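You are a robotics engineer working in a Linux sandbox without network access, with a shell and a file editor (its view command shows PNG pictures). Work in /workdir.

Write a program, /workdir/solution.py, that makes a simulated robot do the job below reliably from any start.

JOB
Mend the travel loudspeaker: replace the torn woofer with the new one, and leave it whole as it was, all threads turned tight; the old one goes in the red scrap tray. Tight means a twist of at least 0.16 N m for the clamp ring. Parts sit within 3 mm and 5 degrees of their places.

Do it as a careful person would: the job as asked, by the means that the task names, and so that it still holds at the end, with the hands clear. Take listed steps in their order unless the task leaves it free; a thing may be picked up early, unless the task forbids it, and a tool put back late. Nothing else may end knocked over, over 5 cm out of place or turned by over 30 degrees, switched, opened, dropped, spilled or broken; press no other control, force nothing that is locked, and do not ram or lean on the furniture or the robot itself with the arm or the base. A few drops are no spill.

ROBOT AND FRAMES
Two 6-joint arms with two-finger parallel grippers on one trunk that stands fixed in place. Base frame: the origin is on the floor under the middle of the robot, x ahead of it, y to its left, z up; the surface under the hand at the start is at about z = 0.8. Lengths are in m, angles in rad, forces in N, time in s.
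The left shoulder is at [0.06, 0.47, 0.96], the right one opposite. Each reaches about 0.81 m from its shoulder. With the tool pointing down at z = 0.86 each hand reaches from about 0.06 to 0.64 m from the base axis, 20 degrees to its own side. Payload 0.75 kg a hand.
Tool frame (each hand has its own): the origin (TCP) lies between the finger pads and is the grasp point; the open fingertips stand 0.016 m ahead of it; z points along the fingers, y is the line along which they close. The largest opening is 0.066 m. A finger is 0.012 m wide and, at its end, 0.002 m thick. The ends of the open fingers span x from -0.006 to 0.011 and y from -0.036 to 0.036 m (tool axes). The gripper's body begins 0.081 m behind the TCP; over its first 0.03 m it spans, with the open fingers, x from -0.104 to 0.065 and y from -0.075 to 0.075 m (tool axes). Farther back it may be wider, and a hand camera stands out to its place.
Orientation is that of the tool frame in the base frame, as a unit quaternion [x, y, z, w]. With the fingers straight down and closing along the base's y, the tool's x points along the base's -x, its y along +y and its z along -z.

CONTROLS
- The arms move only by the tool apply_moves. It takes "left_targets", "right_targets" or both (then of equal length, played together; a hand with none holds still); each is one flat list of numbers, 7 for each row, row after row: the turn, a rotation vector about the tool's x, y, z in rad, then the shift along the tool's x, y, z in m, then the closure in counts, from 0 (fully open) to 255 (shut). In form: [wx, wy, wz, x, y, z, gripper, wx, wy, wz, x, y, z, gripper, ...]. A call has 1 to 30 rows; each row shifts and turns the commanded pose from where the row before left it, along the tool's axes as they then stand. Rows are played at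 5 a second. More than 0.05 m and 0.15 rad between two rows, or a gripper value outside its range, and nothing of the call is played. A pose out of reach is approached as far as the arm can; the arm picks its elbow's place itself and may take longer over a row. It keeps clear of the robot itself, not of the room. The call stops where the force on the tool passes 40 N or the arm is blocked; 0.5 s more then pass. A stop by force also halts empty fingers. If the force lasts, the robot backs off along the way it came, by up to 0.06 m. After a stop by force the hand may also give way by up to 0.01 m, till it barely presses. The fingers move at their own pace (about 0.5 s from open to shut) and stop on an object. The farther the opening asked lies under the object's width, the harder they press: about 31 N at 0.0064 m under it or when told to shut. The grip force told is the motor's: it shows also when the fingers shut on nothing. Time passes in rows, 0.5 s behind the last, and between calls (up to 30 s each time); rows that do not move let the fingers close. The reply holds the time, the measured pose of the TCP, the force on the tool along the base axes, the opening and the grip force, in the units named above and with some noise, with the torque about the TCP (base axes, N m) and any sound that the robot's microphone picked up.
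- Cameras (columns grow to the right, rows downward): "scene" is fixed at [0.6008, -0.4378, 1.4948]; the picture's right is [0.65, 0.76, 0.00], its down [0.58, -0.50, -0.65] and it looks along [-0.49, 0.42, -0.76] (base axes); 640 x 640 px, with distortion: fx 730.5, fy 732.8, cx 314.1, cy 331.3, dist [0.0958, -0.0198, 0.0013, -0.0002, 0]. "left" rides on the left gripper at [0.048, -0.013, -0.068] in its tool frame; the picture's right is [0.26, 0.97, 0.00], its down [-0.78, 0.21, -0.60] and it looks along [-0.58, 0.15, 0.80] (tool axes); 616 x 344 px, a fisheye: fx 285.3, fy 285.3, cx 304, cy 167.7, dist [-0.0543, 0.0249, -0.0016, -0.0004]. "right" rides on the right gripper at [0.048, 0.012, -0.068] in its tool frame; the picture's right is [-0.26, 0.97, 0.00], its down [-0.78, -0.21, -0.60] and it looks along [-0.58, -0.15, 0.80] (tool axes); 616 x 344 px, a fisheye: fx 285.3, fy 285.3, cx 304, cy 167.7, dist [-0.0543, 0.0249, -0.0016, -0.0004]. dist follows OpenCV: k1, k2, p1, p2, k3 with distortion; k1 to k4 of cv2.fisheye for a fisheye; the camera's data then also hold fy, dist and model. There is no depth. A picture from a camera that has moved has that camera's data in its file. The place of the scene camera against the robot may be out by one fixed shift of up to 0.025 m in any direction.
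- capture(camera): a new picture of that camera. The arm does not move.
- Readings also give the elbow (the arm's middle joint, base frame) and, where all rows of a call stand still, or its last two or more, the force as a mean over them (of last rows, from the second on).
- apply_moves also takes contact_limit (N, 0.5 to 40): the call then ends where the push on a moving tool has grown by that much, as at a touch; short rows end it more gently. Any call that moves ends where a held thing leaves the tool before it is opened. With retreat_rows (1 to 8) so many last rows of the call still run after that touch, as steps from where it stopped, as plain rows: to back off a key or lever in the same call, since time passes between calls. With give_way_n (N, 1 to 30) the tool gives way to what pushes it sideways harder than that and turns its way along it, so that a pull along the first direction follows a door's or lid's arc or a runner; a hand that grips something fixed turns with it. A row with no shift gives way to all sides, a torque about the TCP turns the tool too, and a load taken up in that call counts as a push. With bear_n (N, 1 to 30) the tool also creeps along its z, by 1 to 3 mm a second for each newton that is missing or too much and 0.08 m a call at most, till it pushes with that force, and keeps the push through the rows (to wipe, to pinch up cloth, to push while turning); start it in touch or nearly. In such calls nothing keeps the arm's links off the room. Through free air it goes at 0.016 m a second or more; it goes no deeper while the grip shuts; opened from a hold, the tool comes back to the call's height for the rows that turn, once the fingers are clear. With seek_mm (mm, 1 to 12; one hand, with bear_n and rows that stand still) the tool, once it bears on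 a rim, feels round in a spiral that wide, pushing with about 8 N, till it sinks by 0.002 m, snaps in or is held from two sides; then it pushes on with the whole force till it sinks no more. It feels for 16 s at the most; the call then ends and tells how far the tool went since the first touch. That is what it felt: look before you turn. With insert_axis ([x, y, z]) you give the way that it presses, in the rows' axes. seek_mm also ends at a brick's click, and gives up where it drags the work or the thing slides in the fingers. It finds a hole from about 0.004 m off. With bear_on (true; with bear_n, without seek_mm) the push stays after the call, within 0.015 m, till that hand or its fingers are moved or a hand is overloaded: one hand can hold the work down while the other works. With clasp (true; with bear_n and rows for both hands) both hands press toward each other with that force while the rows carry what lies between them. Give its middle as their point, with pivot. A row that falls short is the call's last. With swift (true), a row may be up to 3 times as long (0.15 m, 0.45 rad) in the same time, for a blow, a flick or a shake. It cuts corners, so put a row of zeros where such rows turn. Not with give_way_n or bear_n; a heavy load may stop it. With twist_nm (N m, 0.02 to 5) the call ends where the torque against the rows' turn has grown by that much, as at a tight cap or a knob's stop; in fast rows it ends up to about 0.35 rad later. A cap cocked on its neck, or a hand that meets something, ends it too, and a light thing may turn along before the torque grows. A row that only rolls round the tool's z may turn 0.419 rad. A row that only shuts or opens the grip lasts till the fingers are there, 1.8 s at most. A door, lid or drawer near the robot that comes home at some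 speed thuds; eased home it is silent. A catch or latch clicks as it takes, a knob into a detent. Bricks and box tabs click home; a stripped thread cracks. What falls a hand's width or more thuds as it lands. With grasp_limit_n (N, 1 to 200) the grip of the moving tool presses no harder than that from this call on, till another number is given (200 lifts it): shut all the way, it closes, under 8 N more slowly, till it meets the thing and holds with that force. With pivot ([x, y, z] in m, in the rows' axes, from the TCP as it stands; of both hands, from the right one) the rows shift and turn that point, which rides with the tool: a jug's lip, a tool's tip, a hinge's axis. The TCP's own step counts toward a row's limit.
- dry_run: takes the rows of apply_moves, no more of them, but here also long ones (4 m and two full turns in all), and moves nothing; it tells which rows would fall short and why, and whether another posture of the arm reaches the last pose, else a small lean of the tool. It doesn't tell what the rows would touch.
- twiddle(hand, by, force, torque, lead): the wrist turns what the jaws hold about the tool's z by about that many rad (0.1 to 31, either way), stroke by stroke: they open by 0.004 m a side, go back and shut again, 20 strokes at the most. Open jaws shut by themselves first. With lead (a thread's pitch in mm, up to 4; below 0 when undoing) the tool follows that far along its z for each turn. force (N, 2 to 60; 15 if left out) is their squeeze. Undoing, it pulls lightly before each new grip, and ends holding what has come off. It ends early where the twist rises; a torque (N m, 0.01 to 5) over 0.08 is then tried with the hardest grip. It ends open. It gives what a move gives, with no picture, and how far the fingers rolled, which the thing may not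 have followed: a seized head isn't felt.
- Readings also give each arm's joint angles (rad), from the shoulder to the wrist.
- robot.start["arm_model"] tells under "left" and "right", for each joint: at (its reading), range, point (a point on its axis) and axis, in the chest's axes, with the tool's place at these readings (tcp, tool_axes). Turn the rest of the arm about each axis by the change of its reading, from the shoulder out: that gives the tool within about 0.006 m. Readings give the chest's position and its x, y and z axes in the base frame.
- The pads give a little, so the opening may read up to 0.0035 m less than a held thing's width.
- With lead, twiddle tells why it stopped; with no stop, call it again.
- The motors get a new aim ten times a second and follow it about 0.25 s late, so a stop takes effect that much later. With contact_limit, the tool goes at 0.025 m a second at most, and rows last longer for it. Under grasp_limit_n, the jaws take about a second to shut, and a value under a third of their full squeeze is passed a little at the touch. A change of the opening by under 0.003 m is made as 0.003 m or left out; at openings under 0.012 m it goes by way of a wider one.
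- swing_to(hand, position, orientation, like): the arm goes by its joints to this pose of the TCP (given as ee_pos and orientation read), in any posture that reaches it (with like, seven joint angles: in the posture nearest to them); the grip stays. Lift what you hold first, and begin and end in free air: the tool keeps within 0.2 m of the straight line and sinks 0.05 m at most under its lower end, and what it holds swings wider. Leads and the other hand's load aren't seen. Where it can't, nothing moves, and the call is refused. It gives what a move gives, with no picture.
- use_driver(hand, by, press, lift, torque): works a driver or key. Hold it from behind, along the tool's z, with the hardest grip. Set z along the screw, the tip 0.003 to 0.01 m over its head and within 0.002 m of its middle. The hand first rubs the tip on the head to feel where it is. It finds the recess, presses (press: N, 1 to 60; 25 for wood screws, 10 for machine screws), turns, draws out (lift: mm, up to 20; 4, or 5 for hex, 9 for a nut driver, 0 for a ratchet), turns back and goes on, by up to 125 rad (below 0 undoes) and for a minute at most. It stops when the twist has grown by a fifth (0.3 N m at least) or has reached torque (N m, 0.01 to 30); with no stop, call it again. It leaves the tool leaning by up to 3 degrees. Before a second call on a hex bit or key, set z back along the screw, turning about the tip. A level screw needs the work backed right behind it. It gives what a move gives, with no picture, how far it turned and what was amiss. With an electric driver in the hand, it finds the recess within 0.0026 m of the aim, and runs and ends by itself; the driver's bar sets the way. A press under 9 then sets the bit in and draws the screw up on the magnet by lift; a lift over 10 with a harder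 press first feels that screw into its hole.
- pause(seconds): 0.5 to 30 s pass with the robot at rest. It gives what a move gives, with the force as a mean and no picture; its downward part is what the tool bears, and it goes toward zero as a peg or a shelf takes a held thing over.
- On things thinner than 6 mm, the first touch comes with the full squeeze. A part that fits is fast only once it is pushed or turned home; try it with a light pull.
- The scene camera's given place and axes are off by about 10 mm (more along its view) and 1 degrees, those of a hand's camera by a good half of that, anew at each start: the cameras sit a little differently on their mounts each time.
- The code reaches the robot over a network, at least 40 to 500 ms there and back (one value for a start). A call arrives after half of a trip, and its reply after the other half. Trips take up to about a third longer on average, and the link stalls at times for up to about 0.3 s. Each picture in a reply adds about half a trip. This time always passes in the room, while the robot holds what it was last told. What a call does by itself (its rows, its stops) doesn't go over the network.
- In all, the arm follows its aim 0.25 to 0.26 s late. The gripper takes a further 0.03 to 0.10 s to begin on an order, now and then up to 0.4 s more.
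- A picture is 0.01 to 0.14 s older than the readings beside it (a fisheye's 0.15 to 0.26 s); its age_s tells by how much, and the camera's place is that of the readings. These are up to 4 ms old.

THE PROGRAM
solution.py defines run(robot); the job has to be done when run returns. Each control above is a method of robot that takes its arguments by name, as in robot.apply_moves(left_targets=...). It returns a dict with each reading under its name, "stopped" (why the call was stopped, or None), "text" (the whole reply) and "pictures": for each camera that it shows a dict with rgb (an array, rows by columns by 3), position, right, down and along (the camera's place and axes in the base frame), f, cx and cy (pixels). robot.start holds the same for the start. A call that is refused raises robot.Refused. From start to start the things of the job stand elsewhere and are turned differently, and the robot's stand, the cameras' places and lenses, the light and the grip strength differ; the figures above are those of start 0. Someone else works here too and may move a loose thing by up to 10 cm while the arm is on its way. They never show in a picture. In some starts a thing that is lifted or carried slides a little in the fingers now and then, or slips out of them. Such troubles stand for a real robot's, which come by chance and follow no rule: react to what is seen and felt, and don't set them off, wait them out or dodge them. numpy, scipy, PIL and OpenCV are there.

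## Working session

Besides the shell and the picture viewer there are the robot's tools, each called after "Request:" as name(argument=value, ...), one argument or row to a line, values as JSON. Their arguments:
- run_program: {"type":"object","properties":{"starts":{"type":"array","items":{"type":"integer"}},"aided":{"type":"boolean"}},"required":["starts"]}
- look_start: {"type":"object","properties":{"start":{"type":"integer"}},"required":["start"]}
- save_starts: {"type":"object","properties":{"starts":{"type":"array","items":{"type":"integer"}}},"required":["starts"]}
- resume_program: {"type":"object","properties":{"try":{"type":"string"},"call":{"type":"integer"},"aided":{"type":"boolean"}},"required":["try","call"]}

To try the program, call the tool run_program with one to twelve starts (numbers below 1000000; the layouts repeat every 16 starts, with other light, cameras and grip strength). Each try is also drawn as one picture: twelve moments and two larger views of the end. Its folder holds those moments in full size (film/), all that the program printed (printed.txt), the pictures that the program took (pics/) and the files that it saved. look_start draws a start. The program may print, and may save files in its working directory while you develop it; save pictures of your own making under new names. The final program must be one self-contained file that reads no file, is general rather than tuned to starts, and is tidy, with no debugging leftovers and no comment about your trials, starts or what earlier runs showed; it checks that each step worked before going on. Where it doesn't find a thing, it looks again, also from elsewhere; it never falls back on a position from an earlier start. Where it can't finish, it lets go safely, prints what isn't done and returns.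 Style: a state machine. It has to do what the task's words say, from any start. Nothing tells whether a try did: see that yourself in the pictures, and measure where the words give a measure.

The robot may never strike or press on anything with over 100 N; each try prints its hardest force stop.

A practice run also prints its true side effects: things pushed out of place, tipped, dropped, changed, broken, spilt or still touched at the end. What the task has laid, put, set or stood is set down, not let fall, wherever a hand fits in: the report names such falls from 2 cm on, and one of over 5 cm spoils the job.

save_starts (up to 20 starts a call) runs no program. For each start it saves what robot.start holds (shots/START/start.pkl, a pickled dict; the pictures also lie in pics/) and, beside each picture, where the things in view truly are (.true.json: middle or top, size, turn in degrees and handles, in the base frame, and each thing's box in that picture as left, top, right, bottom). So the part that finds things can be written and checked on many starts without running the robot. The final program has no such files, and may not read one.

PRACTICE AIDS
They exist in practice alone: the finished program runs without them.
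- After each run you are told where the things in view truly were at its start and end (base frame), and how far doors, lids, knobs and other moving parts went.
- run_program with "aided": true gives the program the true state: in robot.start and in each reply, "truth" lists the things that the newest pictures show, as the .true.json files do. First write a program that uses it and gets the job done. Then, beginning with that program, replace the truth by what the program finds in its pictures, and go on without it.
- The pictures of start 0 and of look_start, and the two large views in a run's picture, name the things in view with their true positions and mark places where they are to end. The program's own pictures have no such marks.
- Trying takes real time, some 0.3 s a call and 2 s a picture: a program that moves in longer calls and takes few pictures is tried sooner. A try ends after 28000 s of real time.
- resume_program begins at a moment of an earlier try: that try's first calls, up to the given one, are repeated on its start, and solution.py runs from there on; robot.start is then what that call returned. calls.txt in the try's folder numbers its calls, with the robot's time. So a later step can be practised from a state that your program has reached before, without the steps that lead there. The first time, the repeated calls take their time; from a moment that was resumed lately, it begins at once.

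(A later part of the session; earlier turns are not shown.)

```bash
cd /workdir; cat dev/src/00_head.py dev/src/10_geometry.py dev/src/20_vision.py
```

```text
from dataclasses import dataclass
from functools import cached_property

import cv2
import numpy as np
from scipy import ndimage
from scipy.spatial.transform import Rotation

TABLE = 0.8
# ---------------------------------------------------------------- poses

X, Y, Z = np.eye(3)


def turn(vector):
    return Rotation.from_rotvec(np.array(vector, float)).as_matrix()


def turn_vector(matrix):
    return Rotation.from_matrix(matrix).as_rotvec()


def unit(vector):
    return vector / (np.linalg.norm(vector, axis=-1, keepdims=True) + 1e-12)


def pose(place=(0, 0, 0), axes=None):
    out = np.eye(4)
    out[:3, 3] = place
    if axes is not None:
        out[:3, :3] = axes
    return out


def flat_pose(x, y, z, yaw=0.0):
    return pose((x, y, z), turn(Z * yaw))


def yaw_of(frame):
    return np.arctan2(frame[1, 0] - frame[0, 1], frame[0, 0] + frame[1, 1])


def tilt_of(frame):
    return np.arccos(np.clip(frame[2, 2], -1, 1))


def inverse(frame):
    return pose(-frame[:3, :3].T @ frame[:3, 3], frame[:3, :3].T)


def apply(frame, points):
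    return np.asarray(points) @ frame[:3, :3].T + frame[:3, 3]


def nudge(frame, step):
    """The frame shifted by step[:3] and turned about its origin by step[3:], in outer axes."""
    return pose(frame[:3, 3] + step[:3], turn(step[3:]) @ frame[:3, :3])


def shifted(frame, shift):
    return pose(frame[:3, 3] + shift, frame[:3, :3])


def gap(target, frame):
    """The step that nudges frame onto target."""
    return np.r_[target[:3, 3] - frame[:3, 3], turn_vector(target[:3, :3] @ frame[:3, :3].T)]


def wrap(angle, period=2 * np.pi):
    return (angle + period / 2) % period - period / 2


def circle(count):
    angles = np.arange(count) * 2 * np.pi / count
    return np.c_[np.cos(angles), np.sin(angles), np.zeros(count)]


# ---------------------------------------------------------------- arm kinematics

UPPER_ARM = np.array([0.0595, 0.0, 0.3])
FOREARM = 0.3
WRIST_TO_TCP = 0.2
JOINT_LOW = np.array([-3.054, -1.815, 0.196, -3.054, -1.832, -3.054])
JOINT_HIGH = np.array([3.054, 1.221, 3.106, 3.054, 2.199, 3.054])


def about_y(angle):
    c, s = np.cos(angle), np.sin(angle)
    return np.array([[c, 0, s], [0, 1, 0], [-s, 0, c]])


def about_z(angle):
    c, s = np.cos(angle), np.sin(angle)
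    return np.array([[c, -s, 0], [s, c, 0], [0, 0, 1]])


class Chain:
    """One arm's geometry. All joints count about +z or +y, whichever the side."""

    def __init__(self, shoulder):
        self.shoulder = np.array(shoulder)

    def links(self, q):
        """Tool pose, and a point on and the direction of each joint's axis."""
        base = about_z(q[0])
        upper = base @ about_y(q[1])
        fore = upper @ about_y(q[2])
        rolled = fore @ about_z(q[3])
        hand = rolled @ about_y(q[4]) @ about_z(q[5])
        elbow = self.shoulder + upper @ UPPER_ARM
        wrist = elbow + fore[:, 2] * FOREARM
        points = np.array([self.shoulder, self.shoulder, elbow, wrist, wrist, wrist])
        axes = np.array([Z, base[:, 1], base[:, 1], fore[:, 2], rolled[:, 1], hand[:, 2]])
        return pose(wrist + hand[:, 2] * WRIST_TO_TCP, hand), points, axes

    def forward(self, q):
        return self.links(q)[0]

    def jacobian(self, q, point=None):
        tool, points, axes = self.links(q)
        point = tool[:3, 3] if point is None else point
        return np.vstack([np.cross(axes, point - points).T, axes.T])

    def solve(self, tool, near=None):
        """Elbow-up joint angles, in the wrist posture nearest to `near`; None beyond reach."""
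        reach = tool[:3, 3] - tool[:3, 2] * WRIST_TO_TCP - self.shoulder
        distance, upper = np.linalg.norm(reach), np.linalg.norm(UPPER_ARM)
        bend = (distance ** 2 - upper ** 2 - FOREARM ** 2) / (2 * upper * FOREARM)
        if abs(bend) >= 1:
            return None
        bend, offset = np.arccos(bend), np.arctan2(UPPER_ARM[0], UPPER_ARM[2])
        waist = np.arctan2(reach[1], reach[0])
        lean = (np.arctan2(np.hypot(*reach[:2]), reach[2]) - offset
                - np.arctan2(FOREARM * np.sin(bend), upper + FOREARM * np.cos(bend)))
        elbow = bend + offset
        hand = (about_z(waist) @ about_y(lean + elbow)).T @ tool[:3, :3]
        roll, pitch = np.arctan2(hand[1, 2], hand[0, 2]), np.arccos(np.clip(hand[2, 2], -1, 1))
        spin = np.arctan2(hand[2, 1], -hand[2, 0])
        if abs(wrap(roll - (0.0 if near is None else near[3]))) > np.pi / 2:
            roll, pitch, spin = wrap(roll + np.pi), -pitch, wrap(spin + np.pi)
        q = np.array([waist, lean, elbow, roll, pitch, spin])
        return q if near is None else near + wrap(q - near)


def joint_room(q):
    """How far the nearest joint is from the end of its range."""
    return -1.0 if q is None else min((q - JOINT_LOW).min(), (JOINT_HIGH - q).min())


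# ---------------------------------------------------------------- pictures

class View:
    """One picture, with the pose of its camera."""

    def __init__(self, picture, frame=None):
        self.rgb = np.asarray(picture["rgb"], np.float32)
        self.focal = np.array([picture["f"], picture.get("fy", picture["f"])])
        self.centre = np.array([picture["cx"], picture["cy"]])
        self.dist = np.array(picture.get("dist", np.zeros(5)), float)
        self.fisheye = picture.get("model") == "fisheye"
        if frame is None:
            u, _, v = np.linalg.svd(np.array([picture["right"], picture["down"], picture["along"]]).T)
            frame = pose(picture["position"], u @ v)
        self.frame = frame

    def pixels(self, points):
        local = (points - self.frame[:3, 3]) @ self.frame[:3, :3]
        k, flat = self.dist, local[..., :2]
        if self.fisheye:
            radius = np.hypot(flat[..., 0], flat[..., 1]) + 1e-12
            angle = np.minimum(np.arctan2(radius, local[..., 2]), 1.6)
            a2 = angle * angle
            plane = flat * (angle * (1 + a2 * (k[0] + a2 * (k[1] + a2 * (k[2] + a2 * k[3])))) / radius)[..., None]
        else:
            a, b = np.moveaxis(np.clip(flat / np.maximum(local[..., 2:], 1e-3), -1, 1), -1, 0)
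            r2 = a * a + b * b
            scale = 1 + r2 * (k[0] + r2 * (k[1] + r2 * k[4]))
            plane = np.stack([a * scale + 2 * k[2] * a * b + k[3] * (r2 + 2 * a * a),
                              b * scale + k[2] * (r2 + 2 * b * b) + 2 * k[3] * a * b], -1)
        return plane * self.focal + self.centre

    def rays(self, pixels):
        plane = (np.asarray(pixels, float) - self.centre) / self.focal
        bent = np.linalg.norm(plane, axis=-1, keepdims=True) + 1e-12
        true, k = bent, self.dist
        for _ in range(8):
            t2 = true * true
            tail = k[2] + t2 * k[3] if self.fisheye else k[4]
            true = bent / (1 + t2 * (k[0] + t2 * (k[1] + t2 * tail)))
        angle = true if self.fisheye else np.arctan(true)
        return np.concatenate([plane / bent * np.sin(angle), np.cos(angle)], -1) @ self.frame[:3, :3].T

    def on_level(self, pixels, height):
        """Where the pixels' rays meet the level plane at that height."""
        rays = self.rays(pixels)
        return self.frame[:3, 3] + rays * (height - self.frame[2, 3]) / np.minimum(rays[..., 2:], -1e-3)

    def shows(self, pixels, margin=3):
        rows, columns = self.rgb.shape[:2]
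        u, v = pixels[..., 0], pixels[..., 1]
        inside = (u > margin) & (v > margin) & (u < columns - 1 - margin) & (v < rows - 1 - margin)
        return inside & (np.hypot(u - self.centre[0], v - self.centre[1]) < 295) if self.fisheye else inside

    @cached_property
    def colour(self):
        """The picture with its colour cast taken out, scaled so that the bench top is about 1."""
        pixels = self.rgb[::3, ::3].reshape(-1, 3)
        pale = pixels[np.ptp(pixels, axis=1) < 0.25 * pixels.max(1)]
        level = np.percentile(pale.mean(1), 88)
        unclipped = pale[(pale.mean(1) > 0.7 * level) & (pale.max(1) < 250)]
        cast = np.median(unclipped / unclipped.mean(1, keepdims=True), axis=0) if len(unclipped) > 50 else 1.0
        return (self.rgb / (cast * max(level, 110.0))).astype(np.float32)

    @cached_property
    def grey(self):
        return self.colour.mean(2)

    @cached_property
    def smooth(self):
        return np.moveaxis(cv2.GaussianBlur(self.colour, (0, 0), 0.9), -1, 0)

    @cached_property
    def teal(self):
        r, g, b = self.smooth
        top = np.maximum(g, b) + 0.05
        return ramp((np.minimum(g, b) - r) / top, 0.12, 0.24) * ramp((b - g) / top, 0.3, 0.2)

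    @cached_property
    def pale(self):
        return (1 - self.teal) * ramp(self.smooth[0], 0.2, 0.4)

    def warm(self, low, high):
        """Where the hue lies between low and high, on a scale from red (0) to yellow (1)."""
        r, g, b = self.smooth
        hue = (g - b) / np.maximum(r - b, 0.02)
        return ramp((r - b) / (r + 0.06), 0.2, 0.36) * ramp(hue, low - 0.05, low + 0.05) * ramp(hue, high + 0.05, high - 0.05)

    @cached_property
    def red(self):
        return self.warm(-0.3, 0.2)

    @cached_property
    def orange(self):
        return self.warm(0.25, 0.69)

    @cached_property
    def yellow(self):
        return self.warm(0.66, 1.1)

    @cached_property
    def neutral(self):
        return ramp(np.ptp(self.smooth, axis=0) / (self.smooth.max(0) + 0.08), 0.26, 0.16)

    @cached_property
    def warmth(self):
        return self.colour[..., 0] - self.colour[..., 2]

    @cached_property
    def shade(self):
        """Brightness on a scale on which an edge is as steep in shadow as in light."""
        return 0.4 * np.log(self.grey + 0.04)


def ramp(value, zero, one):
    return np.clip((value - zero) / (one - zero), 0, 1)


def sample(image, pixels, order=1):
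    return ndimage.map_coordinates(image, [pixels[..., 1], pixels[..., 0]], order=order, cval=0.0)


def grid(*axes):
    return np.stack(np.meshgrid(*axes, indexing="ij"), -1).reshape(-1, len(axes))


def span(half, step):
    count = int(np.ceil(half / step - 1e-9))
    return np.arange(-count, count + 1) * step


def spread(xy, z, tilt, yaw):
    """Standard deviations of a pose, from metres and degrees."""
    return np.r_[xy, xy, z, np.radians([tilt, tilt, yaw])]


# ---------------------------------------------------------------- fitting outlines to edges

@dataclass
class Contour:
    """Points on an edge of a thing. Along `outward` the image `rise` steps up;
    the images `inner` and `outer` tell where the two sides look right."""
    points: np.ndarray
    along: np.ndarray
    outward: np.ndarray
    rise: np.ndarray
    inner: np.ndarray
    outer: np.ndarray
    contrast: float = 0.0       # the step that a search asks for, where the two sides alone don't tell


@dataclass
class Sighting:
    frame: np.ndarray
    covariance: np.ndarray
    support: int
    share: float


def edge_matches(view, frame, contour, reach):
    """For each contour point that finds its edge: the point, the edge's normal and pixel."""
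    points = apply(frame, contour.points)
    pixels = view.pixels(points)
    along = unit(view.pixels(points + contour.along @ frame[:3, :3].T * 1e-4) - pixels)
    normal = along[:, ::-1] * [1, -1]
    outward = view.pixels(points + contour.outward @ frame[:3, :3].T * 1e-4) - pixels
    normal *= np.sign((normal * outward).sum(1, keepdims=True))
    offsets = span(reach + 1, 0.25)
    line = pixels[:, None] + normal[:, None] * offsets[:, None]
    profile = sum(sample(contour.rise, line + along[:, None] * side) for side in (-1, 0, 1)) / 3
    step, offsets, line = profile[:, 8:] - profile[:, :-8], offsets[4:-4], line[:, 4:-4]
    score = step * view.shows(line, 4) * (1 - 0.3 * (offsets / reach) ** 2)
    score *= sample(contour.inner, line - normal[:, None] * 2.5) * sample(contour.outer, line + normal[:, None] * 2.5)
    best, rows = score.argmax(1), np.arange(len(points))
    peak = np.clip(step - 0.6 * step[rows, best, None], 0, None) * (abs(offsets - offsets[best, None]) < 1.8)
    offset = (peak * offsets).sum(1) / (peak.sum(1) + 1e-9)
    found = (score[rows, best] > 0.05) & (abs(offset) < reach - 0.6)
    return points[found], normal[found], (pixels + normal * offset[:, None])[found], view.shows(pixels, 5).sum()


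def adjust(view, frame, prior, deviation, points, normals, pixels, cutoff, bleed=0.19):
    """Robust Gauss-Newton steps that bring the points onto their pixels, along the normals.
    Bright bleeds into dark by about `bleed` pixels; how much exactly is fitted too."""
    local, extra = apply(inverse(frame), points), 0.0
    firmness = np.r_[deviation, bleed + 1e-6] ** -2.0
    for _ in range(4):
        points = apply(frame, local)
        seen = view.pixels(points)
        miss = ((pixels - seen) * normals).sum(1) + bleed - extra
        slope = np.stack([((view.pixels(points + axis * 1e-5) - seen) * normals).sum(1) / 1e-5
                          for axis in (X, Y, Z)], 1)
        rows = np.c_[slope, np.cross(points - frame[:3, 3], slope), np.ones(len(points))]
        weight = np.clip(1 - (miss / cutoff) ** 2, 0, None) ** 2 / max(0.7, cutoff / 3) ** 2
        covariance = np.linalg.inv(rows.T @ (rows * weight[:, None]) + np.diag(firmness))
        step = covariance @ (rows.T @ (weight * miss) + np.r_[gap(prior, frame), -extra] * firmness)
        frame, extra = nudge(frame, step[:6]), extra + step[6]
    return frame, covariance[:6, :6], miss


def fit_outline(view, start, outline, deviation, reaches=(7, 5, 3.5, 2.5, 2.5), prior=None):
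    """Fit the pose of a thing whose visible contours are given by outline(view, frame)."""
    frame = start
    for reach in reaches:
        matches = [edge_matches(view, frame, contour, reach) for contour in outline(view, frame)]
        points, normals, pixels = (np.concatenate([match[i] for match in matches]) for i in range(3))
        if len(points) < 12:
            return None
        frame, covariance, miss = adjust(view, frame, start if prior is None else prior, deviation,
                                         points, normals, pixels, max(1.4, 1.4 * (reach - 1.5)))
    support = int((abs(miss) < 0.8).sum())
    return Sighting(frame, covariance, support, support / max(1, sum(match[3] for match in matches)))


def search_outline(view, frames, outline, shifts, width):
    """The best of the frames, each tried at all shifts, by how right both sides of the contours look."""
    best = (-1.0, None)
    for frame in frames:
        score = 0.0
        for contour in outline(view, frame):
            points, outward = contour.points[::3], contour.outward[::3] * width
            inner, outer = (view.pixels(apply(frame, points + side * outward) + shifts[:, None]) for side in (-1, 1))
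            right = sample(contour.inner, inner, 0) * sample(contour.outer, outer, 0)
            if contour.contrast:
                right *= ramp(sample(contour.rise, outer, 0) - sample(contour.rise, inner, 0), 0, contour.contrast)
            score = score + right.sum(1)
        if score.max() > best[0]:
            best = (score.max(), shifted(frame, shifts[score.argmax()]))
    return best[1]


def behind(eye, points, frame, radius, low, high):
    """Which points a cylinder on the frame's z axis hides from the eye."""
    back = inverse(frame)
    points, eye = apply(back, points), apply(back, eye)
    ray = eye - points
    rise = np.where(abs(ray[:, 2]) < 1e-6, 1e-6, ray[:, 2])
    ends = np.sort(np.clip([(low - points[:, 2]) / rise, (high - points[:, 2]) / rise], 0, 1), axis=0)
    nearest = np.clip(-(points[:, :2] * ray[:, :2]).sum(1) / ((ray[:, :2] ** 2).sum(1) + 1e-12), *ends)
    return (ends[1] > ends[0]) & (np.linalg.norm(points[:, :2] + nearest[:, None] * ray[:, :2], axis=1) < radius)


# ---------------------------------------------------------------- the hand camera against its fingers

# Straight edges of a finger (x, distance outward from the pad's face, z): tip, inner edge, outer ridge.
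FINGER_EDGES = np.array([[[8.43, 0.01, 16.04], [-1.17, -0.14, 15.74]],
                         [[-1.15, -0.13, 16.0], [-19.76, 5.13, -35.08]],
                         [[8.48, 1.83, 16.04], [16.75, 19.78, -24.93]]]) * 1e-3
FINGER_SAMPLES = (np.linspace(0.2, 0.8, 9), np.linspace(0.04, 0.85, 30), np.linspace(0.08, 0.8, 24))
FINGER_OUTWARD = (Z, -X - Y, X + Y)


def finger_outline(opening):
    points, along, outward = [], [], []
    for mirror in ([1, 1, 1], [1, -1, 1]):
        for edge, shares, normal in zip(FINGER_EDGES, FINGER_SAMPLES, FINGER_OUTWARD):
            first, last = (edge + Y * opening / 2) * mirror
            points.append(first + shares[:, None] * (last - first))
            along.append(np.tile(unit(last - first), (len(shares), 1)))
            outward.append(np.tile(unit(normal * mirror), (len(shares), 1)))
    points, along, outward = map(np.concatenate, (points, along, outward))
    return lambda view, frame: [Contour(points, along, outward, view.grey,
                                        ramp(view.grey, 0.42, 0.25), ramp(view.grey, 0.25, 0.5))]


def find_mount(pictures, nominal, opening):
    """The camera's pose in the tool frame, from the black fingers against changing backgrounds."""
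    view = View(pictures[0], nominal)
    view.grey = np.max([View(picture, nominal).grey for picture in pictures], axis=0)
    outline = finger_outline(opening)
    tool = search_outline(view, [pose()], outline, grid(*[span(0.022, 0.0015)] * 3), 0.0015)
    tool = search_outline(view, [tool], outline, grid(*[span(0.002, 0.0005)] * 3), 0.0008)
    seen = fit_outline(view, tool, outline, spread(0.01, 0.01, 0.6, 0.6))
    return inverse(seen.frame) @ nominal if seen and seen.share > 0.7 else None
```

```bash
cd /workdir; cat dev/src/30_things.py dev/src/40_arm.py
```

```text
# ---------------------------------------------------------------- the loudspeaker's case
# Its frame stands on the bench under the woofer's axis, with x toward the label.

CASE_ENDS = (-0.035, 0.097)
CASE_HALF_WIDTH = 0.031
CASE_CORNER = 0.0092
CASE_TOP = 0.042
CASE_BEVEL = 0.0018
CASE_FOOT = 0.005
LABEL = (0.035, 0.093, -0.008, 0.026)
CASE_MIDDLE = X * 0.031


def rounded_rim(x0, x1, half_width, corner):
    """Points round a rectangle with rounded corners, and their outward normals."""
    x0, x1, y = x0 + corner, x1 - corner, half_width - corner
    corners = np.array([[x1, y, 0], [x0, y, 0], [x0, -y, 0], [x1, -y, 0]])
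    cores, normals = [], []
    for index in range(4):
        first, last = corners[index], corners[(index + 1) % 4]
        for share in np.linspace(0, 1, 8)[1:-1]:
            cores.append(first)
            normals.append(about_z((index + share) * np.pi / 2)[:, 0])
        for share in np.linspace(0, 1, int(np.linalg.norm(last - first) / 0.0024)):
            cores.append(first + share * (last - first))
            normals.append(about_z((index + 1) * np.pi / 2)[:, 0])
    return np.array(cores) + np.array(normals) * corner, np.array(normals)


def label_rim():
    x0, x1, y0, y1 = LABEL
    corners = np.array([[x1, y1, CASE_TOP], [x0, y1, CASE_TOP], [x0, y0, CASE_TOP], [x1, y0, CASE_TOP]])
    points, normals = [], []
    for index, count in enumerate((30, 18, 30, 18)):
        first, last = corners[index], corners[(index + 1) % 4]
        points.append(first + np.linspace(0.06, 0.94, count)[:, None] * (last - first))
        normals.append(np.tile(np.cross(Z, unit(last - first)), (count, 1)))
    return np.concatenate(points), np.concatenate(normals)


def case_outline(screens=()):
    """The case's silhouette and its label's border, less what the cylinders in `screens` hide."""
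    rim, rim_normals = rounded_rim(*CASE_ENDS, CASE_HALF_WIDTH, CASE_CORNER)
    label, label_normals = label_rim()

    def outline(view, frame):
        eye = apply(inverse(frame), view.frame[:3, 3])
        aside = ((eye - rim) * rim_normals).sum(1)
        slope = np.arctan2(np.maximum(-aside, 0), eye[2] - CASE_TOP)[:, None]
        top = rim + Z * CASE_TOP + CASE_BEVEL * ((np.cos(slope) - 1) * rim_normals + (np.sin(slope) - 1) * Z)
        points = np.r_[np.where(aside[:, None] > 0, rim + Z * CASE_FOOT, top), label]
        normals = np.r_[rim_normals, label_normals]
        hidden = behind(eye, points, pose(), 0.031, CASE_TOP + 0.002, 0.065)
        for screen, radius, low, high in screens:
            hidden |= behind(eye, points, inverse(frame) @ screen, radius, low, high)
        points, normals = points[~hidden], normals[~hidden]
        return [Contour(points, np.cross(Z, normals), normals, view.colour[..., 0], view.teal, view.pale)]
    return outline


def turned_about(frame, point, yaw):
    return frame @ pose(point) @ flat_pose(0, 0, 0, yaw) @ pose(-point)


def search_case(view, guess, reach, height, yaw, screens=()):
    """Find the case within about `reach`, `height` (m) and `yaw` (rad) of the guess."""
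    outline = case_outline(screens)
    frames = [turned_about(guess, CASE_MIDDLE, angle) for angle in span(yaw, 0.09)]
    shifts = grid(span(reach, 0.005), span(reach, 0.005), span(height, 0.012))
    frame = search_outline(view, frames, outline, shifts, 0.004)
    frames = [turned_about(frame, CASE_MIDDLE, angle) for angle in span(0.06, 0.03)]
    shifts = grid(span(0.006, 0.0015), span(0.006, 0.0015), span(min(height, 0.008), 0.004))
    return search_outline(view, frames, outline, shifts, 0.0018)


def find_case(view):
    """The case anywhere in the picture, from its teal patches."""
    patches = cv2.morphologyEx((view.teal > 0.5).astype(np.uint8), cv2.MORPH_CLOSE, np.ones((7, 7)))
    _, _, stats, centres = cv2.connectedComponentsWithStats(patches)
    found = []
    for index in 1 + np.argsort(-stats[1:, cv2.CC_STAT_AREA])[:5]:
        place = view.on_level(centres[index], TABLE + 0.03)
        if stats[index, cv2.CC_STAT_AREA] < 150 or not in_work_area(place):
            continue
        guess = flat_pose(*place[:2], TABLE) @ pose(-CASE_MIDDLE)
        seen = fit_outline(view, search_case(view, guess, 0.04, 0.0, np.pi), case_outline(), spread(0.02, 0.02, 1.5, 8))
        if seen and seen.support >= 70:
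            found.append(seen)
    return max(found, key=lambda seen: seen.support, default=None)


def in_work_area(place):
    return 0.12 < place[0] < 0.75 and abs(place[1]) < 0.55


# ---------------------------------------------------------------- the loose parts
# Their frames stand at the middle of their top face.

@dataclass(frozen=True)
class Part:
    name: str
    radius: float
    height: float
    seat: float = 0.0       # the height of its top over the bench, when it is in its place
    grip: float = 0.0       # how far below its top the fingertips take it


GRILLE = Part("grille", 0.029, 0.0205, 0.0625, 0.0165)
RING = Part("clamp ring", 0.0255, 0.016, 0.059, 0.012)
TORN = Part("torn woofer", 0.02, 0.025, 0.056, 0.0055)
NEW = Part("new woofer", 0.02, 0.025, 0.056, 0.0065)
TRAY = Part("scrap tray", 0.05, 0.024)
NECK = Part("neck", 0.022, 0.006, 0.048)
TRAY_FLOOR = 0.004
THREAD_LENGTH = 0.005
THREAD_PITCH = 0.0015
ROUND = circle(72)


def facing(view, frame, points, normals):
    """Which points of an upright wall face the camera."""
    return ((apply(inverse(frame), view.frame[:3, 3]) - points) * normals).sum(1) > 0


def wall_outline(view, frame, rim, normals, depth, *images):
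    """A wall's silhouette: its top edge on the far side, its foot on the near side."""
    points = rim - Z * depth * facing(view, frame, rim, normals)[:, None]
    return Contour(points, np.cross(Z, normals), normals, *images)


def circle_outline(radius, depth, *images, normals=ROUND):
    return Contour(normals * radius - Z * depth, np.cross(Z, normals), normals, *images)


def ring_outline(view, frame):
    contours = [wall_outline(view, frame, ROUND * RING.radius, ROUND, RING.height, -view.warmth, view.orange, 1 - view.orange)]
    near = facing(view, frame, ROUND * 0.0172, ROUND)
    if near.any():
        contours.append(circle_outline(0.0172, 0.0, view.warmth, 1 - view.orange, view.orange, normals=ROUND[near]))
    return contours


def new_outline(view, frame):
    return [circle_outline(0.014, 0.0015, -view.warmth, view.yellow, 1 - view.yellow)]


def torn_outline(view, frame):
    anything = np.ones_like(view.grey)
    return [circle_outline(0.0165, 0.0005, -view.shade, view.neutral, view.neutral, 0.15),
            wall_outline(view, frame, ROUND * TORN.radius, ROUND, 0.008, view.shade, view.neutral, anything, 0.15)]


def tray_outline(view, frame):
    rim, normals = rounded_rim(-TRAY.radius, TRAY.radius, TRAY.radius, 0.008)
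    return [wall_outline(view, frame, rim, normals, TRAY.height - 0.002, -view.warmth, view.red, 1 - view.red)]


OUTLINES = {RING: ring_outline, NEW: new_outline, TORN: torn_outline, TRAY: tray_outline}


def see_part(view, part, guess, reach, height=0.001, tilt=1.0):
    """The part within `reach` of the guess, at about its height (m) and tilt (degrees); or None."""
    if part is GRILLE:
        return see_grille(view, guess, reach)
    outline, start = OUTLINES[part], guess
    turns, fine = (span(np.pi / 4, 0.13), 0.003) if part is TRAY else ([0.0], 0.0015)
    for wide, step, width in ((reach, 2.4 * fine, 1.4 * fine), (min(reach, 0.006), 0.8 * fine, fine)):
        shifts = grid(span(wide, step), span(wide, step), span(2 * height, 0.005) if height > 0.002 else [0.0])
        shifts = shifts[view.shows(view.pixels(start[:3, 3] + shifts), -20)]
        if not len(shifts):
            return None
        start = search_outline(view, [start @ flat_pose(0, 0, 0, yaw) for yaw in turns], outline, shifts, width)
        turns = np.array(turns)[abs(np.array(turns)) < 0.01]
    seen = fit_outline(view, start, outline, spread(0.01, height, tilt, 10), prior=pose([*start[:2, 3], guess[2, 3]], start[:3, :3]))
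    return seen if seen and seen.support >= 36 and seen.share > 0.55 else None


# ---------------------------------------------------------------- the grille's holes

HOLE_PITCH = 0.0042
HOLE_REACH = 5.8
SIXTH = np.exp(1j * np.pi / 3)
LATTICE = grid(np.arange(-14, 15), np.arange(-14, 15)) @ [1, SIXTH]


def dark_spots(view):
    blue = view.rgb[..., 2]
    around = cv2.morphologyEx(blue, cv2.MORPH_CLOSE, cv2.getStructuringElement(cv2.MORPH_ELLIPSE, (11, 11)))
    depth = ndimage.gaussian_filter((around - blue) / (around + 12), 0.5)
    peaks = np.argwhere((depth == ndimage.maximum_filter(depth, 5)) & (depth > 0.22))
    spots, window = peaks[:, ::-1].astype(float), grid(span(3, 0.5), span(3, 0.5))
    window = window[np.linalg.norm(window, axis=1) <= 3]
    for _ in range(4):
        values = sample(depth, spots[:, None] + window)
        weight = np.clip(values - 0.5 * values.max(1, keepdims=True), 1e-9, None)
        spots += weight @ window / weight.sum(1, keepdims=True)
    return spots[view.shows(spots, 4)]


def number_holes(places):
    """Lattice coordinates of spots given as complex places, and which spots lie on the lattice."""
    steps = places[:, None] - places
    close = (abs(steps) > 0.55 * HOLE_PITCH) & (abs(steps) < 1.4 * HOLE_PITCH)
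    order = (close * (steps / (abs(steps) + 1e-9)) ** 6).sum(1)
    order = (abs(steps) < 2.5 * HOLE_PITCH) @ order
    seed = abs(order).argmax()
    if abs(order[seed]) < 25:
        return None
    near = abs(steps[seed]) < 2.5 * HOLE_PITCH
    guess = (places - places[seed]) / (abs(steps)[near][close[near]].mean() * np.exp(1j * np.angle(order[seed]) / 6))
    x, y = guess.real, guess.imag
    for radius in (1.9, 3.2, 5, 8, 12):
        numbers = LATTICE[abs(guess[:, None] - LATTICE).argmin(1)]
        good = (abs(guess - numbers) < 0.28) & (abs(numbers) < radius)
        terms = np.stack([x * 0 + 1, x, y] + ([x * x, x * y, y * y] if radius > 4 else []), 1)
        guess = terms @ np.linalg.lstsq(terms[good], numbers[good], rcond=None)[0]
    good = (abs(guess - numbers) < 0.2) & ((close & good).sum(1) >= 2)
    counts = (abs(numbers[good, None] - LATTICE) < HOLE_REACH).sum(0)
    if np.sort(counts)[-2] > counts.max() - 2:
        return None
    numbers = numbers - LATTICE[counts.argmax()]
    return numbers, good & (abs(numbers) < HOLE_REACH)


def see_grille(view, guess, reach=0.025):
    """The grille's pose from its holes, at the one of its six equal turns nearest the guess."""
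    spots = dark_spots(view)
    back = inverse(guess)
    eye, rays = apply(back, view.frame[:3, 3]), view.rays(spots) @ back[:3, :3].T
    places = (eye + rays * eye[2] / np.maximum(-rays[:, 2:], 1e-3))[:, :2] @ [1, 1j]
    near = abs(places) < HOLE_REACH * HOLE_PITCH + reach
    numbered = number_holes(places[near]) if near.sum() >= 40 else None
    if numbered is None:
        return None
    numbers, good = numbered
    numbers, places, spots = numbers[good], places[near][good], spots[near][good]
    scale, middle = np.polyfit(numbers, places, 1)
    numbers = numbers * np.exp(1j * (np.angle(scale) - wrap(np.angle(scale), np.pi / 3))) * HOLE_PITCH
    holes = np.repeat(np.c_[numbers.real, numbers.imag, np.zeros(len(numbers))], 2, axis=0)
    frame = guess @ flat_pose(middle.real, middle.imag, 0, wrap(np.angle(scale), np.pi / 3))
    for cutoff in (40, 4, 1.2):
        frame, covariance, miss = adjust(view, frame, frame, spread(1, 1, 90, 90), apply(frame, holes),
                                         np.tile(np.eye(2), (len(spots), 1)), np.repeat(spots, 2, axis=0), cutoff, 0.0)
    support = int((np.linalg.norm(miss.reshape(-1, 2), axis=1) < 0.7).sum())
    return Sighting(frame, covariance / 16, support, support / 121) if support >= 50 else None


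# ---------------------------------------------------------------- the arms

FRICTION_BAND = np.array([2.5, 18.5, 4.5, 2.5, 4.5, 3.0]) * 1e-3   # how far a joint trails its aim
LEAST_STEP = np.array([1.5, 3.0, 2.0, 2.0, 2.0, 6.0]) * 1e-3
STIFFNESS = np.array([130.0, 150.0, 370.0, 40.0, 95.0, 40.0])      # N m per rad
WIDEST = 0.066


class Trouble(Exception):
    """A step did not work; the job goes on from what is then seen."""


class Arm:
    """One arm: its readings, the error of those readings, and moves that allow for joint friction."""

    def __init__(self, robot, name, start):
        self.robot, self.name = robot, name
        self.side = 1 if name == "left" else -1
        self.signs = np.array([-self.side, 1, 1, -self.side, 1, -self.side])
        shoulder = np.array(start["arm_model"][name]["point"][1]) @ np.array(start["chest axes"])
        self.chain = Chain(shoulder + start["chest position"])
        self.error = np.zeros(9)        # joint offsets, then a shift of the whole arm
        self.other = None
        self.closure = 0.0
        self.read(start)
        self.aim = self.q.copy()
        self.stated_mount = inverse(self.chain.forward(self.q)) @ View(start["pictures"][name]).frame
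        self.mount = self.stated_mount

    def read(self, reply):
        self.q = np.delete(reply[self.name + "_joint angles"], 2) * self.signs
        self.refine(pose(reply[self.name + "_ee_pos"], Rotation.from_quat(reply[self.name + "_orientation"]).as_matrix()))
        self.opening = reply[self.name + "_grip_width"]
        self.force = np.array(reply[self.name + "_force"])
        self.torque = np.array(reply[self.name + "_ft_torque"])

    def refine(self, read_tool):
        """The stated tool pose is steadier than the stated joint angles."""
        weight = np.array([1, 1, 1, 0.2, 0.2, 0.2])
        rows = self.chain.jacobian(self.q) * weight[:, None]
        miss = gap(read_tool, self.chain.forward(self.q)) * weight
        self.q = self.q + np.linalg.solve(rows.T @ rows + 1e-4 * np.eye(6), rows.T @ miss)

    def tool(self, q=None):
        """Where the tool truly is at these joint readings."""
        return shifted(self.chain.forward((self.q if q is None else q) + self.error[:6]), self.error[6:])

    def joints_for(self, tool, near=None):
        """The joint readings at which the tool truly has that pose, or None."""
        q = self.chain.solve(shifted(tool, -self.error[6:]), None if near is None else near + self.error[:6])
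        return None if q is None else q - self.error[:6]

    def sag(self, q):
        lever = np.linalg.norm((self.chain.forward(q)[:3, 3] - self.chain.shoulder)[:2])
        return np.array([0, 0.047 * lever, 0.007, 0, 0, 0])

    def picture(self):
        picture = self.robot.capture(camera=self.name)["pictures"][self.name]
        self.refine(View(picture).frame @ inverse(self.stated_mount))
        return picture

    def look(self):
        picture = self.picture()
        return View(picture, self.tool() @ self.mount)

    def command(self, method, **arguments):
        reply = getattr(self.robot, method)(**arguments)
        self.read(reply)
        self.other.read(reply)
        return reply

    def relax(self):
        """Command the pose at which the arm is at rest where it stands."""
        aim = self.q - self.sag(self.q)
        if joint_room(aim) < 0.02:
            aim = np.clip(aim, JOINT_LOW + 0.02, JOINT_HIGH - 0.02)
        tool = self.chain.forward(aim)
        self.command("swing_to", hand=self.name, position=tool[:3, 3].tolist(),
                     orientation=Rotation.from_matrix(tool[:3, :3]).as_quat().tolist(),
                     like=np.insert(aim * self.signs, 2, 0.0).tolist())
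        self.aim = aim

    def play(self, aims, rest=0, **options):
        """Send the commanded pose through these joint aims; returns the last reply."""
        aims = list(aims) + [aims[-1]] * rest
        rows, last, ends = [], self.aim, []
        for aim in aims:
            step = gap(self.chain.forward(aim), self.chain.forward(last))
            count = int(max(np.linalg.norm(step[:3]) / 0.045, abs(aim - last).max() / 0.14, np.linalg.norm(step[3:]) / 0.14)) + 1
            if np.allclose(aim[:5], last[:5], rtol=0, atol=1e-9):
                count = int(abs(aim[5] - last[5]) / 0.3) + 1
            ends += list(np.linspace(last, aim, count + 1)[1:])
            last = aim
        for first, second in zip([self.aim] + ends, ends):
            step = inverse(self.chain.forward(first)) @ self.chain.forward(second)
            rows.append([*turn_vector(step[:3, :3]), *step[:3, 3], self.closure])
        for index in range(0, len(rows), 30):
            targets = {self.name + "_targets": np.ravel(rows[index:index + 30]).tolist()}
            reply = self.command("apply_moves", **targets, **options)
            self.aim = ends[index:index + 30][-1]
            if reply["stopped"] or "out of reach" in reply["text"]:
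                self.aim = self.q.copy()
                break
        return reply

    def follow(self, path, rest=0, **options):
        """Take the joints along the path, each aimed ahead by the band in which friction holds it."""
        lead, last, aims = np.zeros(6), self.q, []
        for q in path:
            moves = abs(q - last) > LEAST_STEP
            lead, last = np.where(moves, np.sign(q - last) * FRICTION_BAND, lead), np.where(moves, q, last)
            if not aims and len(path) > 1:
                aims.append(self.q + lead - self.sag(self.q))
            aims.append(q + lead - self.sag(q))
        return self.play(aims, rest, **options)

    def line(self, tool, step=0.02, start=None):
        """Joint readings along a straight way to that pose, or None where the arm can't follow it."""
        q = self.q if start is None else start
        first = self.tool(q)
        way = gap(tool, first)
        count = int(max(np.linalg.norm(way[:3]) / step, np.linalg.norm(way[3:]) / 0.12)) + 1
        path = []
        for share in np.linspace(0, 1, count + 1)[1:]:
            q = self.joints_for(nudge(first, way * share), q)
            if joint_room(q) < 0.02:
                return None
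            path.append(q)
        return path

    def move(self, tool, step=0.02, rest=0, **options):
        path = self.line(tool, step)
        if path is None:
            raise Trouble(f"the {self.name} arm can't reach its next pose")
        return self.follow(path, rest, **options)

    def settle(self, tool, across=0.0006, height=0.0012, tries=8):
        """Move to the pose and trim, with as few joints as will do, until the tool is there."""
        self.move(tool, rest=1)
        allowed = np.r_[across, across, height, np.radians([0.8, 0.8, 1.5])]
        lead, last = np.zeros(6), np.zeros(6)
        for _ in range(tries):
            miss = gap(tool, self.tool()) / allowed
            if max(np.hypot(*miss[:2]), abs(miss[2]), np.hypot(*miss[3:5]), abs(miss[5])) < 1:
                return True
            step = self.trim(self.chain.jacobian(self.q + self.error[:6]) / allowed[:, None], miss)
            lead = np.where(step * last > 0, lead + 0.6 * step, 0.8 * np.sign(step) * FRICTION_BAND)
            self.play([self.q + step + lead - self.sag(self.q)], rest=1)
            last = step
        return False

    @staticmethod
    def trim(rows, miss):
        """The joint step that best makes up the miss, given that each joint it moves adds its own scatter."""
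        def outcome(used):
            step = np.zeros(6)
            step[used] = np.linalg.lstsq(rows[:, used], miss, rcond=None)[0]
            return ((rows @ step - miss) ** 2).sum() + 0.4 * ((rows * LEAST_STEP)[:, used] ** 2).sum(), step
        choices = grid(*[[False, True]] * 6)[1:]
        return min(map(outcome, choices), key=lambda found: found[0])[1]

    def set_opening(self, opening, **options):
        self.closure = float(np.clip(255 * (1 - opening / WIDEST), 0, 255))
        return self.play([self.aim], **options)

    def load_aim(self, force, point=None):
        """The change of the joint aims that makes the held tool push with that force."""
        return self.chain.jacobian(self.q + self.error[:6], point)[:3].T @ force / STIFFNESS
```

```bash
cd /workdir; cat dev/src/45_space.py dev/src/50_cell.py dev/footer.py dev/build.sh
```

```text
# ---------------------------------------------------------------- room for the hands

def hand_balls(opening, camera):
    """Balls (x, y, z, radius) that cover the hand, in the tool frame; the fingertips' come last."""
    half = opening / 2
    body = [(0, -0.05, -0.105, 0.032), (0, 0, -0.105, 0.036), (0, 0.05, -0.105, 0.032), (0, 0, -0.155, 0.04),
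            (0, 0, -0.205, 0.042), (-0.075, 0, -0.12, 0.038), (camera[0] + 0.006, camera[1], camera[2] - 0.008, 0.018)]
    finger = [(0.002, 0.016, -0.058, 0.027), (0.002, 0.009, -0.027, 0.016), (0.003, 0.004, -0.006, 0.009),
              (0.0037, 0.001, 0.011, 0.005)]
    return np.array(body + [(x, side * (half + y), z, r) for x, y, z, r in finger for side in (-1, 1)])


def arm_balls(arm, q, opening):
    tool, points, _ = arm.chain.links(q + arm.error[:6])
    balls = hand_balls(opening, arm.mount[:3, 3])
    links = np.r_[np.linspace(points[1], points[2], 5), np.linspace(points[2], points[3], 6)[1:-1]]
    centres = np.r_[links, apply(tool, balls[:, :3])] + arm.error[6:]
    return np.c_[centres, np.r_[np.full(len(links), 0.045), balls[:, 3]]]


def ball_gap(first, second):
    """The least gap between two sets of balls; either may be a stack of sets."""
    offsets = first[..., :, None, :] - second[..., None, :, :]
    radii = first[..., :, None, 3] + second[..., None, :, 3]
    return (np.linalg.norm(offsets[..., :3], axis=-1) - radii).min((-1, -2))


def block_gap(balls, frame, low, high):
    """The least gap between the balls and a box with the corners low and high in that frame."""
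    local = apply(inverse(frame), balls[:, :3])
    return (np.linalg.norm(local - np.clip(local, low, high), axis=1) - balls[:, 3]).min()


def hand_axes(heading, lean):
    """Fingers down and closing level, their tips leaning toward the heading."""
    return about_z(heading) @ about_y(np.pi - lean)


def posture_ok(q, margin=0.1):
    return joint_room(q) > margin and q[2] > 0.196 + 0.3 and q[4] > 0.3 and abs(q[3]) < 1.5


# ---------------------------------------------------------------- the two arms at the bench

PARKED = np.array([0.0, -0.35, 2.0, 0.0, 1.3, 0.0])
FREE_HEIGHT = TABLE + 0.085         # above everything on the near part of the bench
TIP = np.array([0.0037, 0.0, 0.016])
ERROR_SPREAD = np.r_[np.radians([2.5, 1.0, 1.5, 3.5, 3.5, 3.0]), 0.004, 0.004, 0.003]


class Cell:
    """Both arms, and one Kalman filter over their reading errors and the case's place."""

    def __init__(self, robot):
        self.robot = robot
        self.left, self.right = self.arms = [Arm(robot, name, robot.start) for name in ("left", "right")]
        self.left.other, self.right.other = self.right, self.left
        self.case = None
        self.doubt = np.diag(np.r_[ERROR_SPREAD, ERROR_SPREAD, 0.02, 0.02, 0.05] ** 2)

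    def case_may_have_moved(self, distance=0.02):
        self.doubt[18:, 18:] += np.diag([distance, distance, distance * 8]) ** 2

    def learn(self, arm, seen):
        """Take in a sighting of the case; returns the case's pose as that arm now places it."""
        in_tool = inverse(arm.tool()) @ seen.frame
        first = 9 * self.arms.index(arm)
        rows = np.zeros((6, 21))
        rows[:, first:first + 6] = -arm.chain.jacobian(arm.q + arm.error[:6], seen.frame[:3, 3])
        rows[:3, first + 6:first + 9] = -np.eye(3)
        rows[[0, 1, 5], [18, 19, 20]] = 1
        noise = seen.covariance + np.diag(spread(0.0005, 0.0005, 0.2, 0.25) ** 2)
        self.doubt[first:first + 9, first:first + 9] += np.diag((0.03 * ERROR_SPREAD) ** 2)
        miss = gap(seen.frame, self.case)
        if miss @ np.linalg.solve(rows @ self.doubt @ rows.T + noise, miss) > 30:
            self.case_may_have_moved(0.05)
        total = rows @ self.doubt @ rows.T + noise
        if miss @ np.linalg.solve(total, miss) < 40:
            gain = self.doubt @ rows.T @ np.linalg.inv(total)
            change = gain @ miss
            self.doubt = self.doubt - gain @ rows @ self.doubt
            self.left.error, self.right.error = self.left.error + change[:9], self.right.error + change[9:18]
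            self.case = nudge(self.case, np.array([*change[18:20], 0, 0, 0, change[20]]))
        return arm.tool() @ in_tool

    def route(self, arm, goal, below=0.0):
        """A way through the joints that stays as high as its ends; `below` is what hangs under the hand."""
        def lowest(q):
            balls = arm_balls(arm, q, arm.opening)
            return (balls[:, 2] - balls[:, 3]).min()

        way = gap(arm.tool(goal), arm.tool())
        count = int(max(abs(goal - arm.q).max() / 0.11, np.linalg.norm(way[:3]) / 0.03)) + 1
        floor = min(lowest(arm.q), lowest(goal), FREE_HEIGHT + below)
        path = np.linspace(arm.q, goal, count + 1)[1:]
        for q in path[:-1]:
            for _ in range(3):
                q[1] -= max(0.0, floor - lowest(q)) / 0.4
        return list(path)

    def arms_gap(self, arm, path):
        other = arm_balls(arm.other, arm.other.q, arm.other.opening)
        return ball_gap(np.array([arm_balls(arm, q, arm.opening) for q in path]), other).min()

    def travel(self, arm, goal, below=0.0, make_room=True):
        """Through free air to these joint readings; the other arm makes room if it has to."""
        path = self.route(arm, goal, below)
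        if self.arms_gap(arm, path) < (0.03 if make_room else 0.0):
            if not make_room:
                raise Trouble("the hands are in each other's way")
            self.park(arm.other)
        reply = arm.follow(path, rest=1)
        if reply["stopped"] or abs(arm.q - goal).max() > 0.12:
            raise Trouble(f"the {arm.name} arm did not get through: {reply['stopped']}")

    def rise(self, arm, height=FREE_HEIGHT):
        """Bring the fingertips up to that height, drawing the hand in where the arm is stretched."""
        tool = arm.tool()
        missing = height - apply(tool, TIP)[2]
        inward = unit((arm.chain.shoulder - tool[:3, 3]) * [1, 1, 0])
        for share in (0, 0.25, 0.5, 1) if missing > 0.004 else ():
            path = arm.line(shifted(tool, (Z + inward * share) * missing))
            if path is not None and path[-1][2] > 0.196 + 0.2 * (share < 1):
                arm.follow(path)
                return

    def park(self, arm):
        goal = np.r_[PARKED[:5], np.clip(arm.q[5], -1.5, 1.5)]
        if abs(arm.q - goal).max() > 0.1:
            self.rise(arm)
            drawn_in = np.r_[arm.q[0], goal[1:]]
            ways = [self.route(arm, goal), self.route(arm, drawn_in) + list(np.linspace(drawn_in, goal, 10)[1:])]
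            arm.follow(max(ways, key=lambda way: min(self.arms_gap(arm, way), 0.03)))

    def viewpoints(self, arm, point, distance):
        """Joint readings at which the camera sees the point between the fingertips, with how steeply."""
        camera = arm.mount[:3, 3]
        sight = unit(TIP + X * 0.008 - camera)
        for heading, lean in grid(np.radians(np.arange(0, 360, 20)), np.radians([-35, -20, -5, 10, 25, 40])):
            axes = hand_axes(heading, lean)
            q = arm.joints_for(pose(point - axes @ (camera + sight * distance), axes))
            if posture_ok(q, 0.15):
                balls = arm_balls(arm, q, WIDEST)
                if (balls[:, 2] - balls[:, 3]).min() > FREE_HEIGHT:
                    yield q, np.arccos(-(axes @ sight)[2])

    def go_and_look(self, arm, point, distance, unlike=()):
        """Look at the point from nearby, from a posture that differs from those in `unlike`."""
        def cost(choice):
            q, slant = choice
            same = sum(max(0.0, 1 - np.linalg.norm((q - used) * [1, 1, 1, 1.2, 1.2, 0.6])) for used in unlike)
            return slant ** 2 + 0.25 * abs(q - arm.q).max() + 0.1 * abs(q[3]) + 3 * same

        for farther in (1.0, 1.25, 1.6, 2.0):
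            choices = list(self.viewpoints(arm, point, distance * farther))
            if choices:
                self.rise(arm)
                self.travel(arm, min(choices, key=cost)[0])
                return arm.look()
        return None

    def sight_case(self, arm, view, grille_on=False, screens=(), reach=0.0):
        """Measure the case in this view; returns its pose as that arm places it, or None."""
        start, deviation = self.case, spread(0.004, 0.003, 1.0, 3)
        if reach:
            start, deviation = search_case(view, start, reach, min(reach, 0.024), 8 * reach, screens), spread(0.01, 0.01, 4, 6)
        seen = fit_outline(view, start, case_outline(screens), deviation)
        if not seen or seen.support < 45 or seen.share < 0.4:
            return None
        grille = see_grille(view, seen.frame @ pose(Z * GRILLE.seat), 0.012) if grille_on else None
        if grille:
            foot = grille.frame @ pose(-Z * GRILLE.seat)
            foot = foot @ flat_pose(0, 0, 0, yaw_of(inverse(foot) @ seen.frame))
            tilt = np.degrees(np.sqrt(grille.covariance[3, 3] + grille.covariance[4, 4]))
            firm = fit_outline(view, foot, case_outline(screens), spread(0.0003, 0.0003, tilt, 3), (3.5, 2.5))
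            if firm and firm.support > 0.8 * seen.support:
                seen = firm
        return self.learn(arm, seen)


# ---- development logging only
import pickle as _pickle, time as _time, traceback as _tb
np.set_printoptions(precision=1, suppress=True, linewidth=220)
_U = np.array([1e3, 1e3, 1e3, 57.3, 57.3, 57.3])
_dbg = open('dbg.txt', 'w'); _LOG = []; _NOW = {'truth': {}, 'n': 0, 'pic': 0, 't': 0}
def D(*a): print(f"[{_NOW['n']} p{_NOW['pic']} t{_NOW['t']:.0f}]", *a, file=_dbg, flush=True)
def TR():
    T = _NOW['truth']
    return ' | '.join(f"{n.split()[-1 if n[0] in 'trc' and 'woofer' not in n else 0]} {np.round(np.array(T[n]['centre']) * 1e3).astype(int)} y{T[n]['yaw']:.0f} t{T[n]['tilt']}" for n in ('travel loudspeaker', 'round grille', 'clamp ring', 'torn woofer', 'new woofer') if n in T)
class _Proxy:
    def __init__(s, r): s.r = r; s.start = r.start; s.Refused = r.Refused; s.note(r.start)
    def note(s, rep):
        if rep.get('truth'): _NOW['truth'] = {t['name']: t for t in rep['truth'] if 'centre' in t}
    def __getattr__(s, m):
        def call(**k):
            rep = getattr(s.r, m)(**k); _NOW['n'] += 1; s.note(rep); _NOW['t'] = rep.get('t', _NOW['t'])
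            if m == 'capture': _NOW['pic'] += 1
            small = {a: b for a, b in rep.items() if a != 'pictures'}
            small['pictures'] = {c: {a: b for a, b in p.items() if a != 'rgb'} for c, p in rep.get('pictures', {}).items()}
            _LOG.append((m, k, small))
            odd = [l for l in rep['text'].split('\n') if not l.startswith(('left_', 'right_', 'chest', 't:', 'taken')) and 'joints allow' not in l]
            odd = [l for l in odd if not l.startswith('stops so far')]
            if odd: D('  >>', m, odd)
            return rep
        return call
_VIEWS = []
_look = Arm.look
def _look2(s):
    v = _look(s); _VIEWS.append((_NOW['pic'], s.name, v.frame, s.tool(), s.opening, _NOW['truth'])); return v
Arm.look = _look2
_learn = Cell.learn
def _learn2(s, arm, seen):
    m = gap(seen.frame, s.case); r = _learn(s, arm, seen)
    D('learn', arm.name, seen.support, round(seen.share, 2), 'miss', m * _U, 'rest', gap(r, s.case) * _U, 'case', s.case[:2, 3] * 1e3, round(np.degrees(yaw_of(s.case)), 1), 'err', np.degrees(arm.error[:6]), arm.error[6:] * 1e3); return r
Cell.learn = _learn2
_settle = Arm.settle
def _settle2(s, tool, *a, **k):
    n = _NOW['n']; r = _settle(s, tool, *a, **k); D('settle', s.name, _NOW['n'] - n, r, gap(s.tool(), tool) * _U); return r
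Arm.settle = _settle2
class _P(_pickle.Pickler):
    def persistent_id(s, o):
        if isinstance(o, _Proxy): return 'robot'
        if isinstance(o, type) and globals().get(o.__name__) is o and o.__module__ == __name__: return o.__name__
class _UP(_pickle.Unpickler):
    def persistent_load(s, k): return s.robot if k == 'robot' else globals()[k]
def CK(obj, name):
    with open(f"ck_{_NOW['n']:04d}_{name}.pkl", 'wb') as f: _P(f).dump((obj, dict(_NOW)))
def LOAD(robot):
    import base64, io
    u = _UP(io.BytesIO(base64.b64decode(_STATE))); u.robot = robot; obj, now = u.load(); _NOW.update(now); _NOW['pic'] = 0; return obj
_run = run
def run(robot):
    try: _run(_Proxy(robot))
    except Exception: D(_tb.format_exc()); raise
    finally: _pickle.dump((_LOG, _VIEWS), open('log.pkl', 'wb'))
#!/bin/bash
# build.sh -> final (no footer);  build.sh dbg -> with footer;  build.sh dev/eN.py -> experiment + footer;  CK=file.pkl embeds a checkpoint
cd /workdir
if [ -z "$1" ]; then cat dev/src/*.py > solution.py
elif [ "$1" = dbg ]; then cat dev/src/*.py dev/footer.py > solution.py
else cat dev/src/*.py "$@" dev/footer.py > solution.py; fi
if [ -n "$CK" ]; then echo "_STATE = '$(base64 -w0 $CK)'" >> solution.py; fi
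python3 -m py_compile solution.py
```

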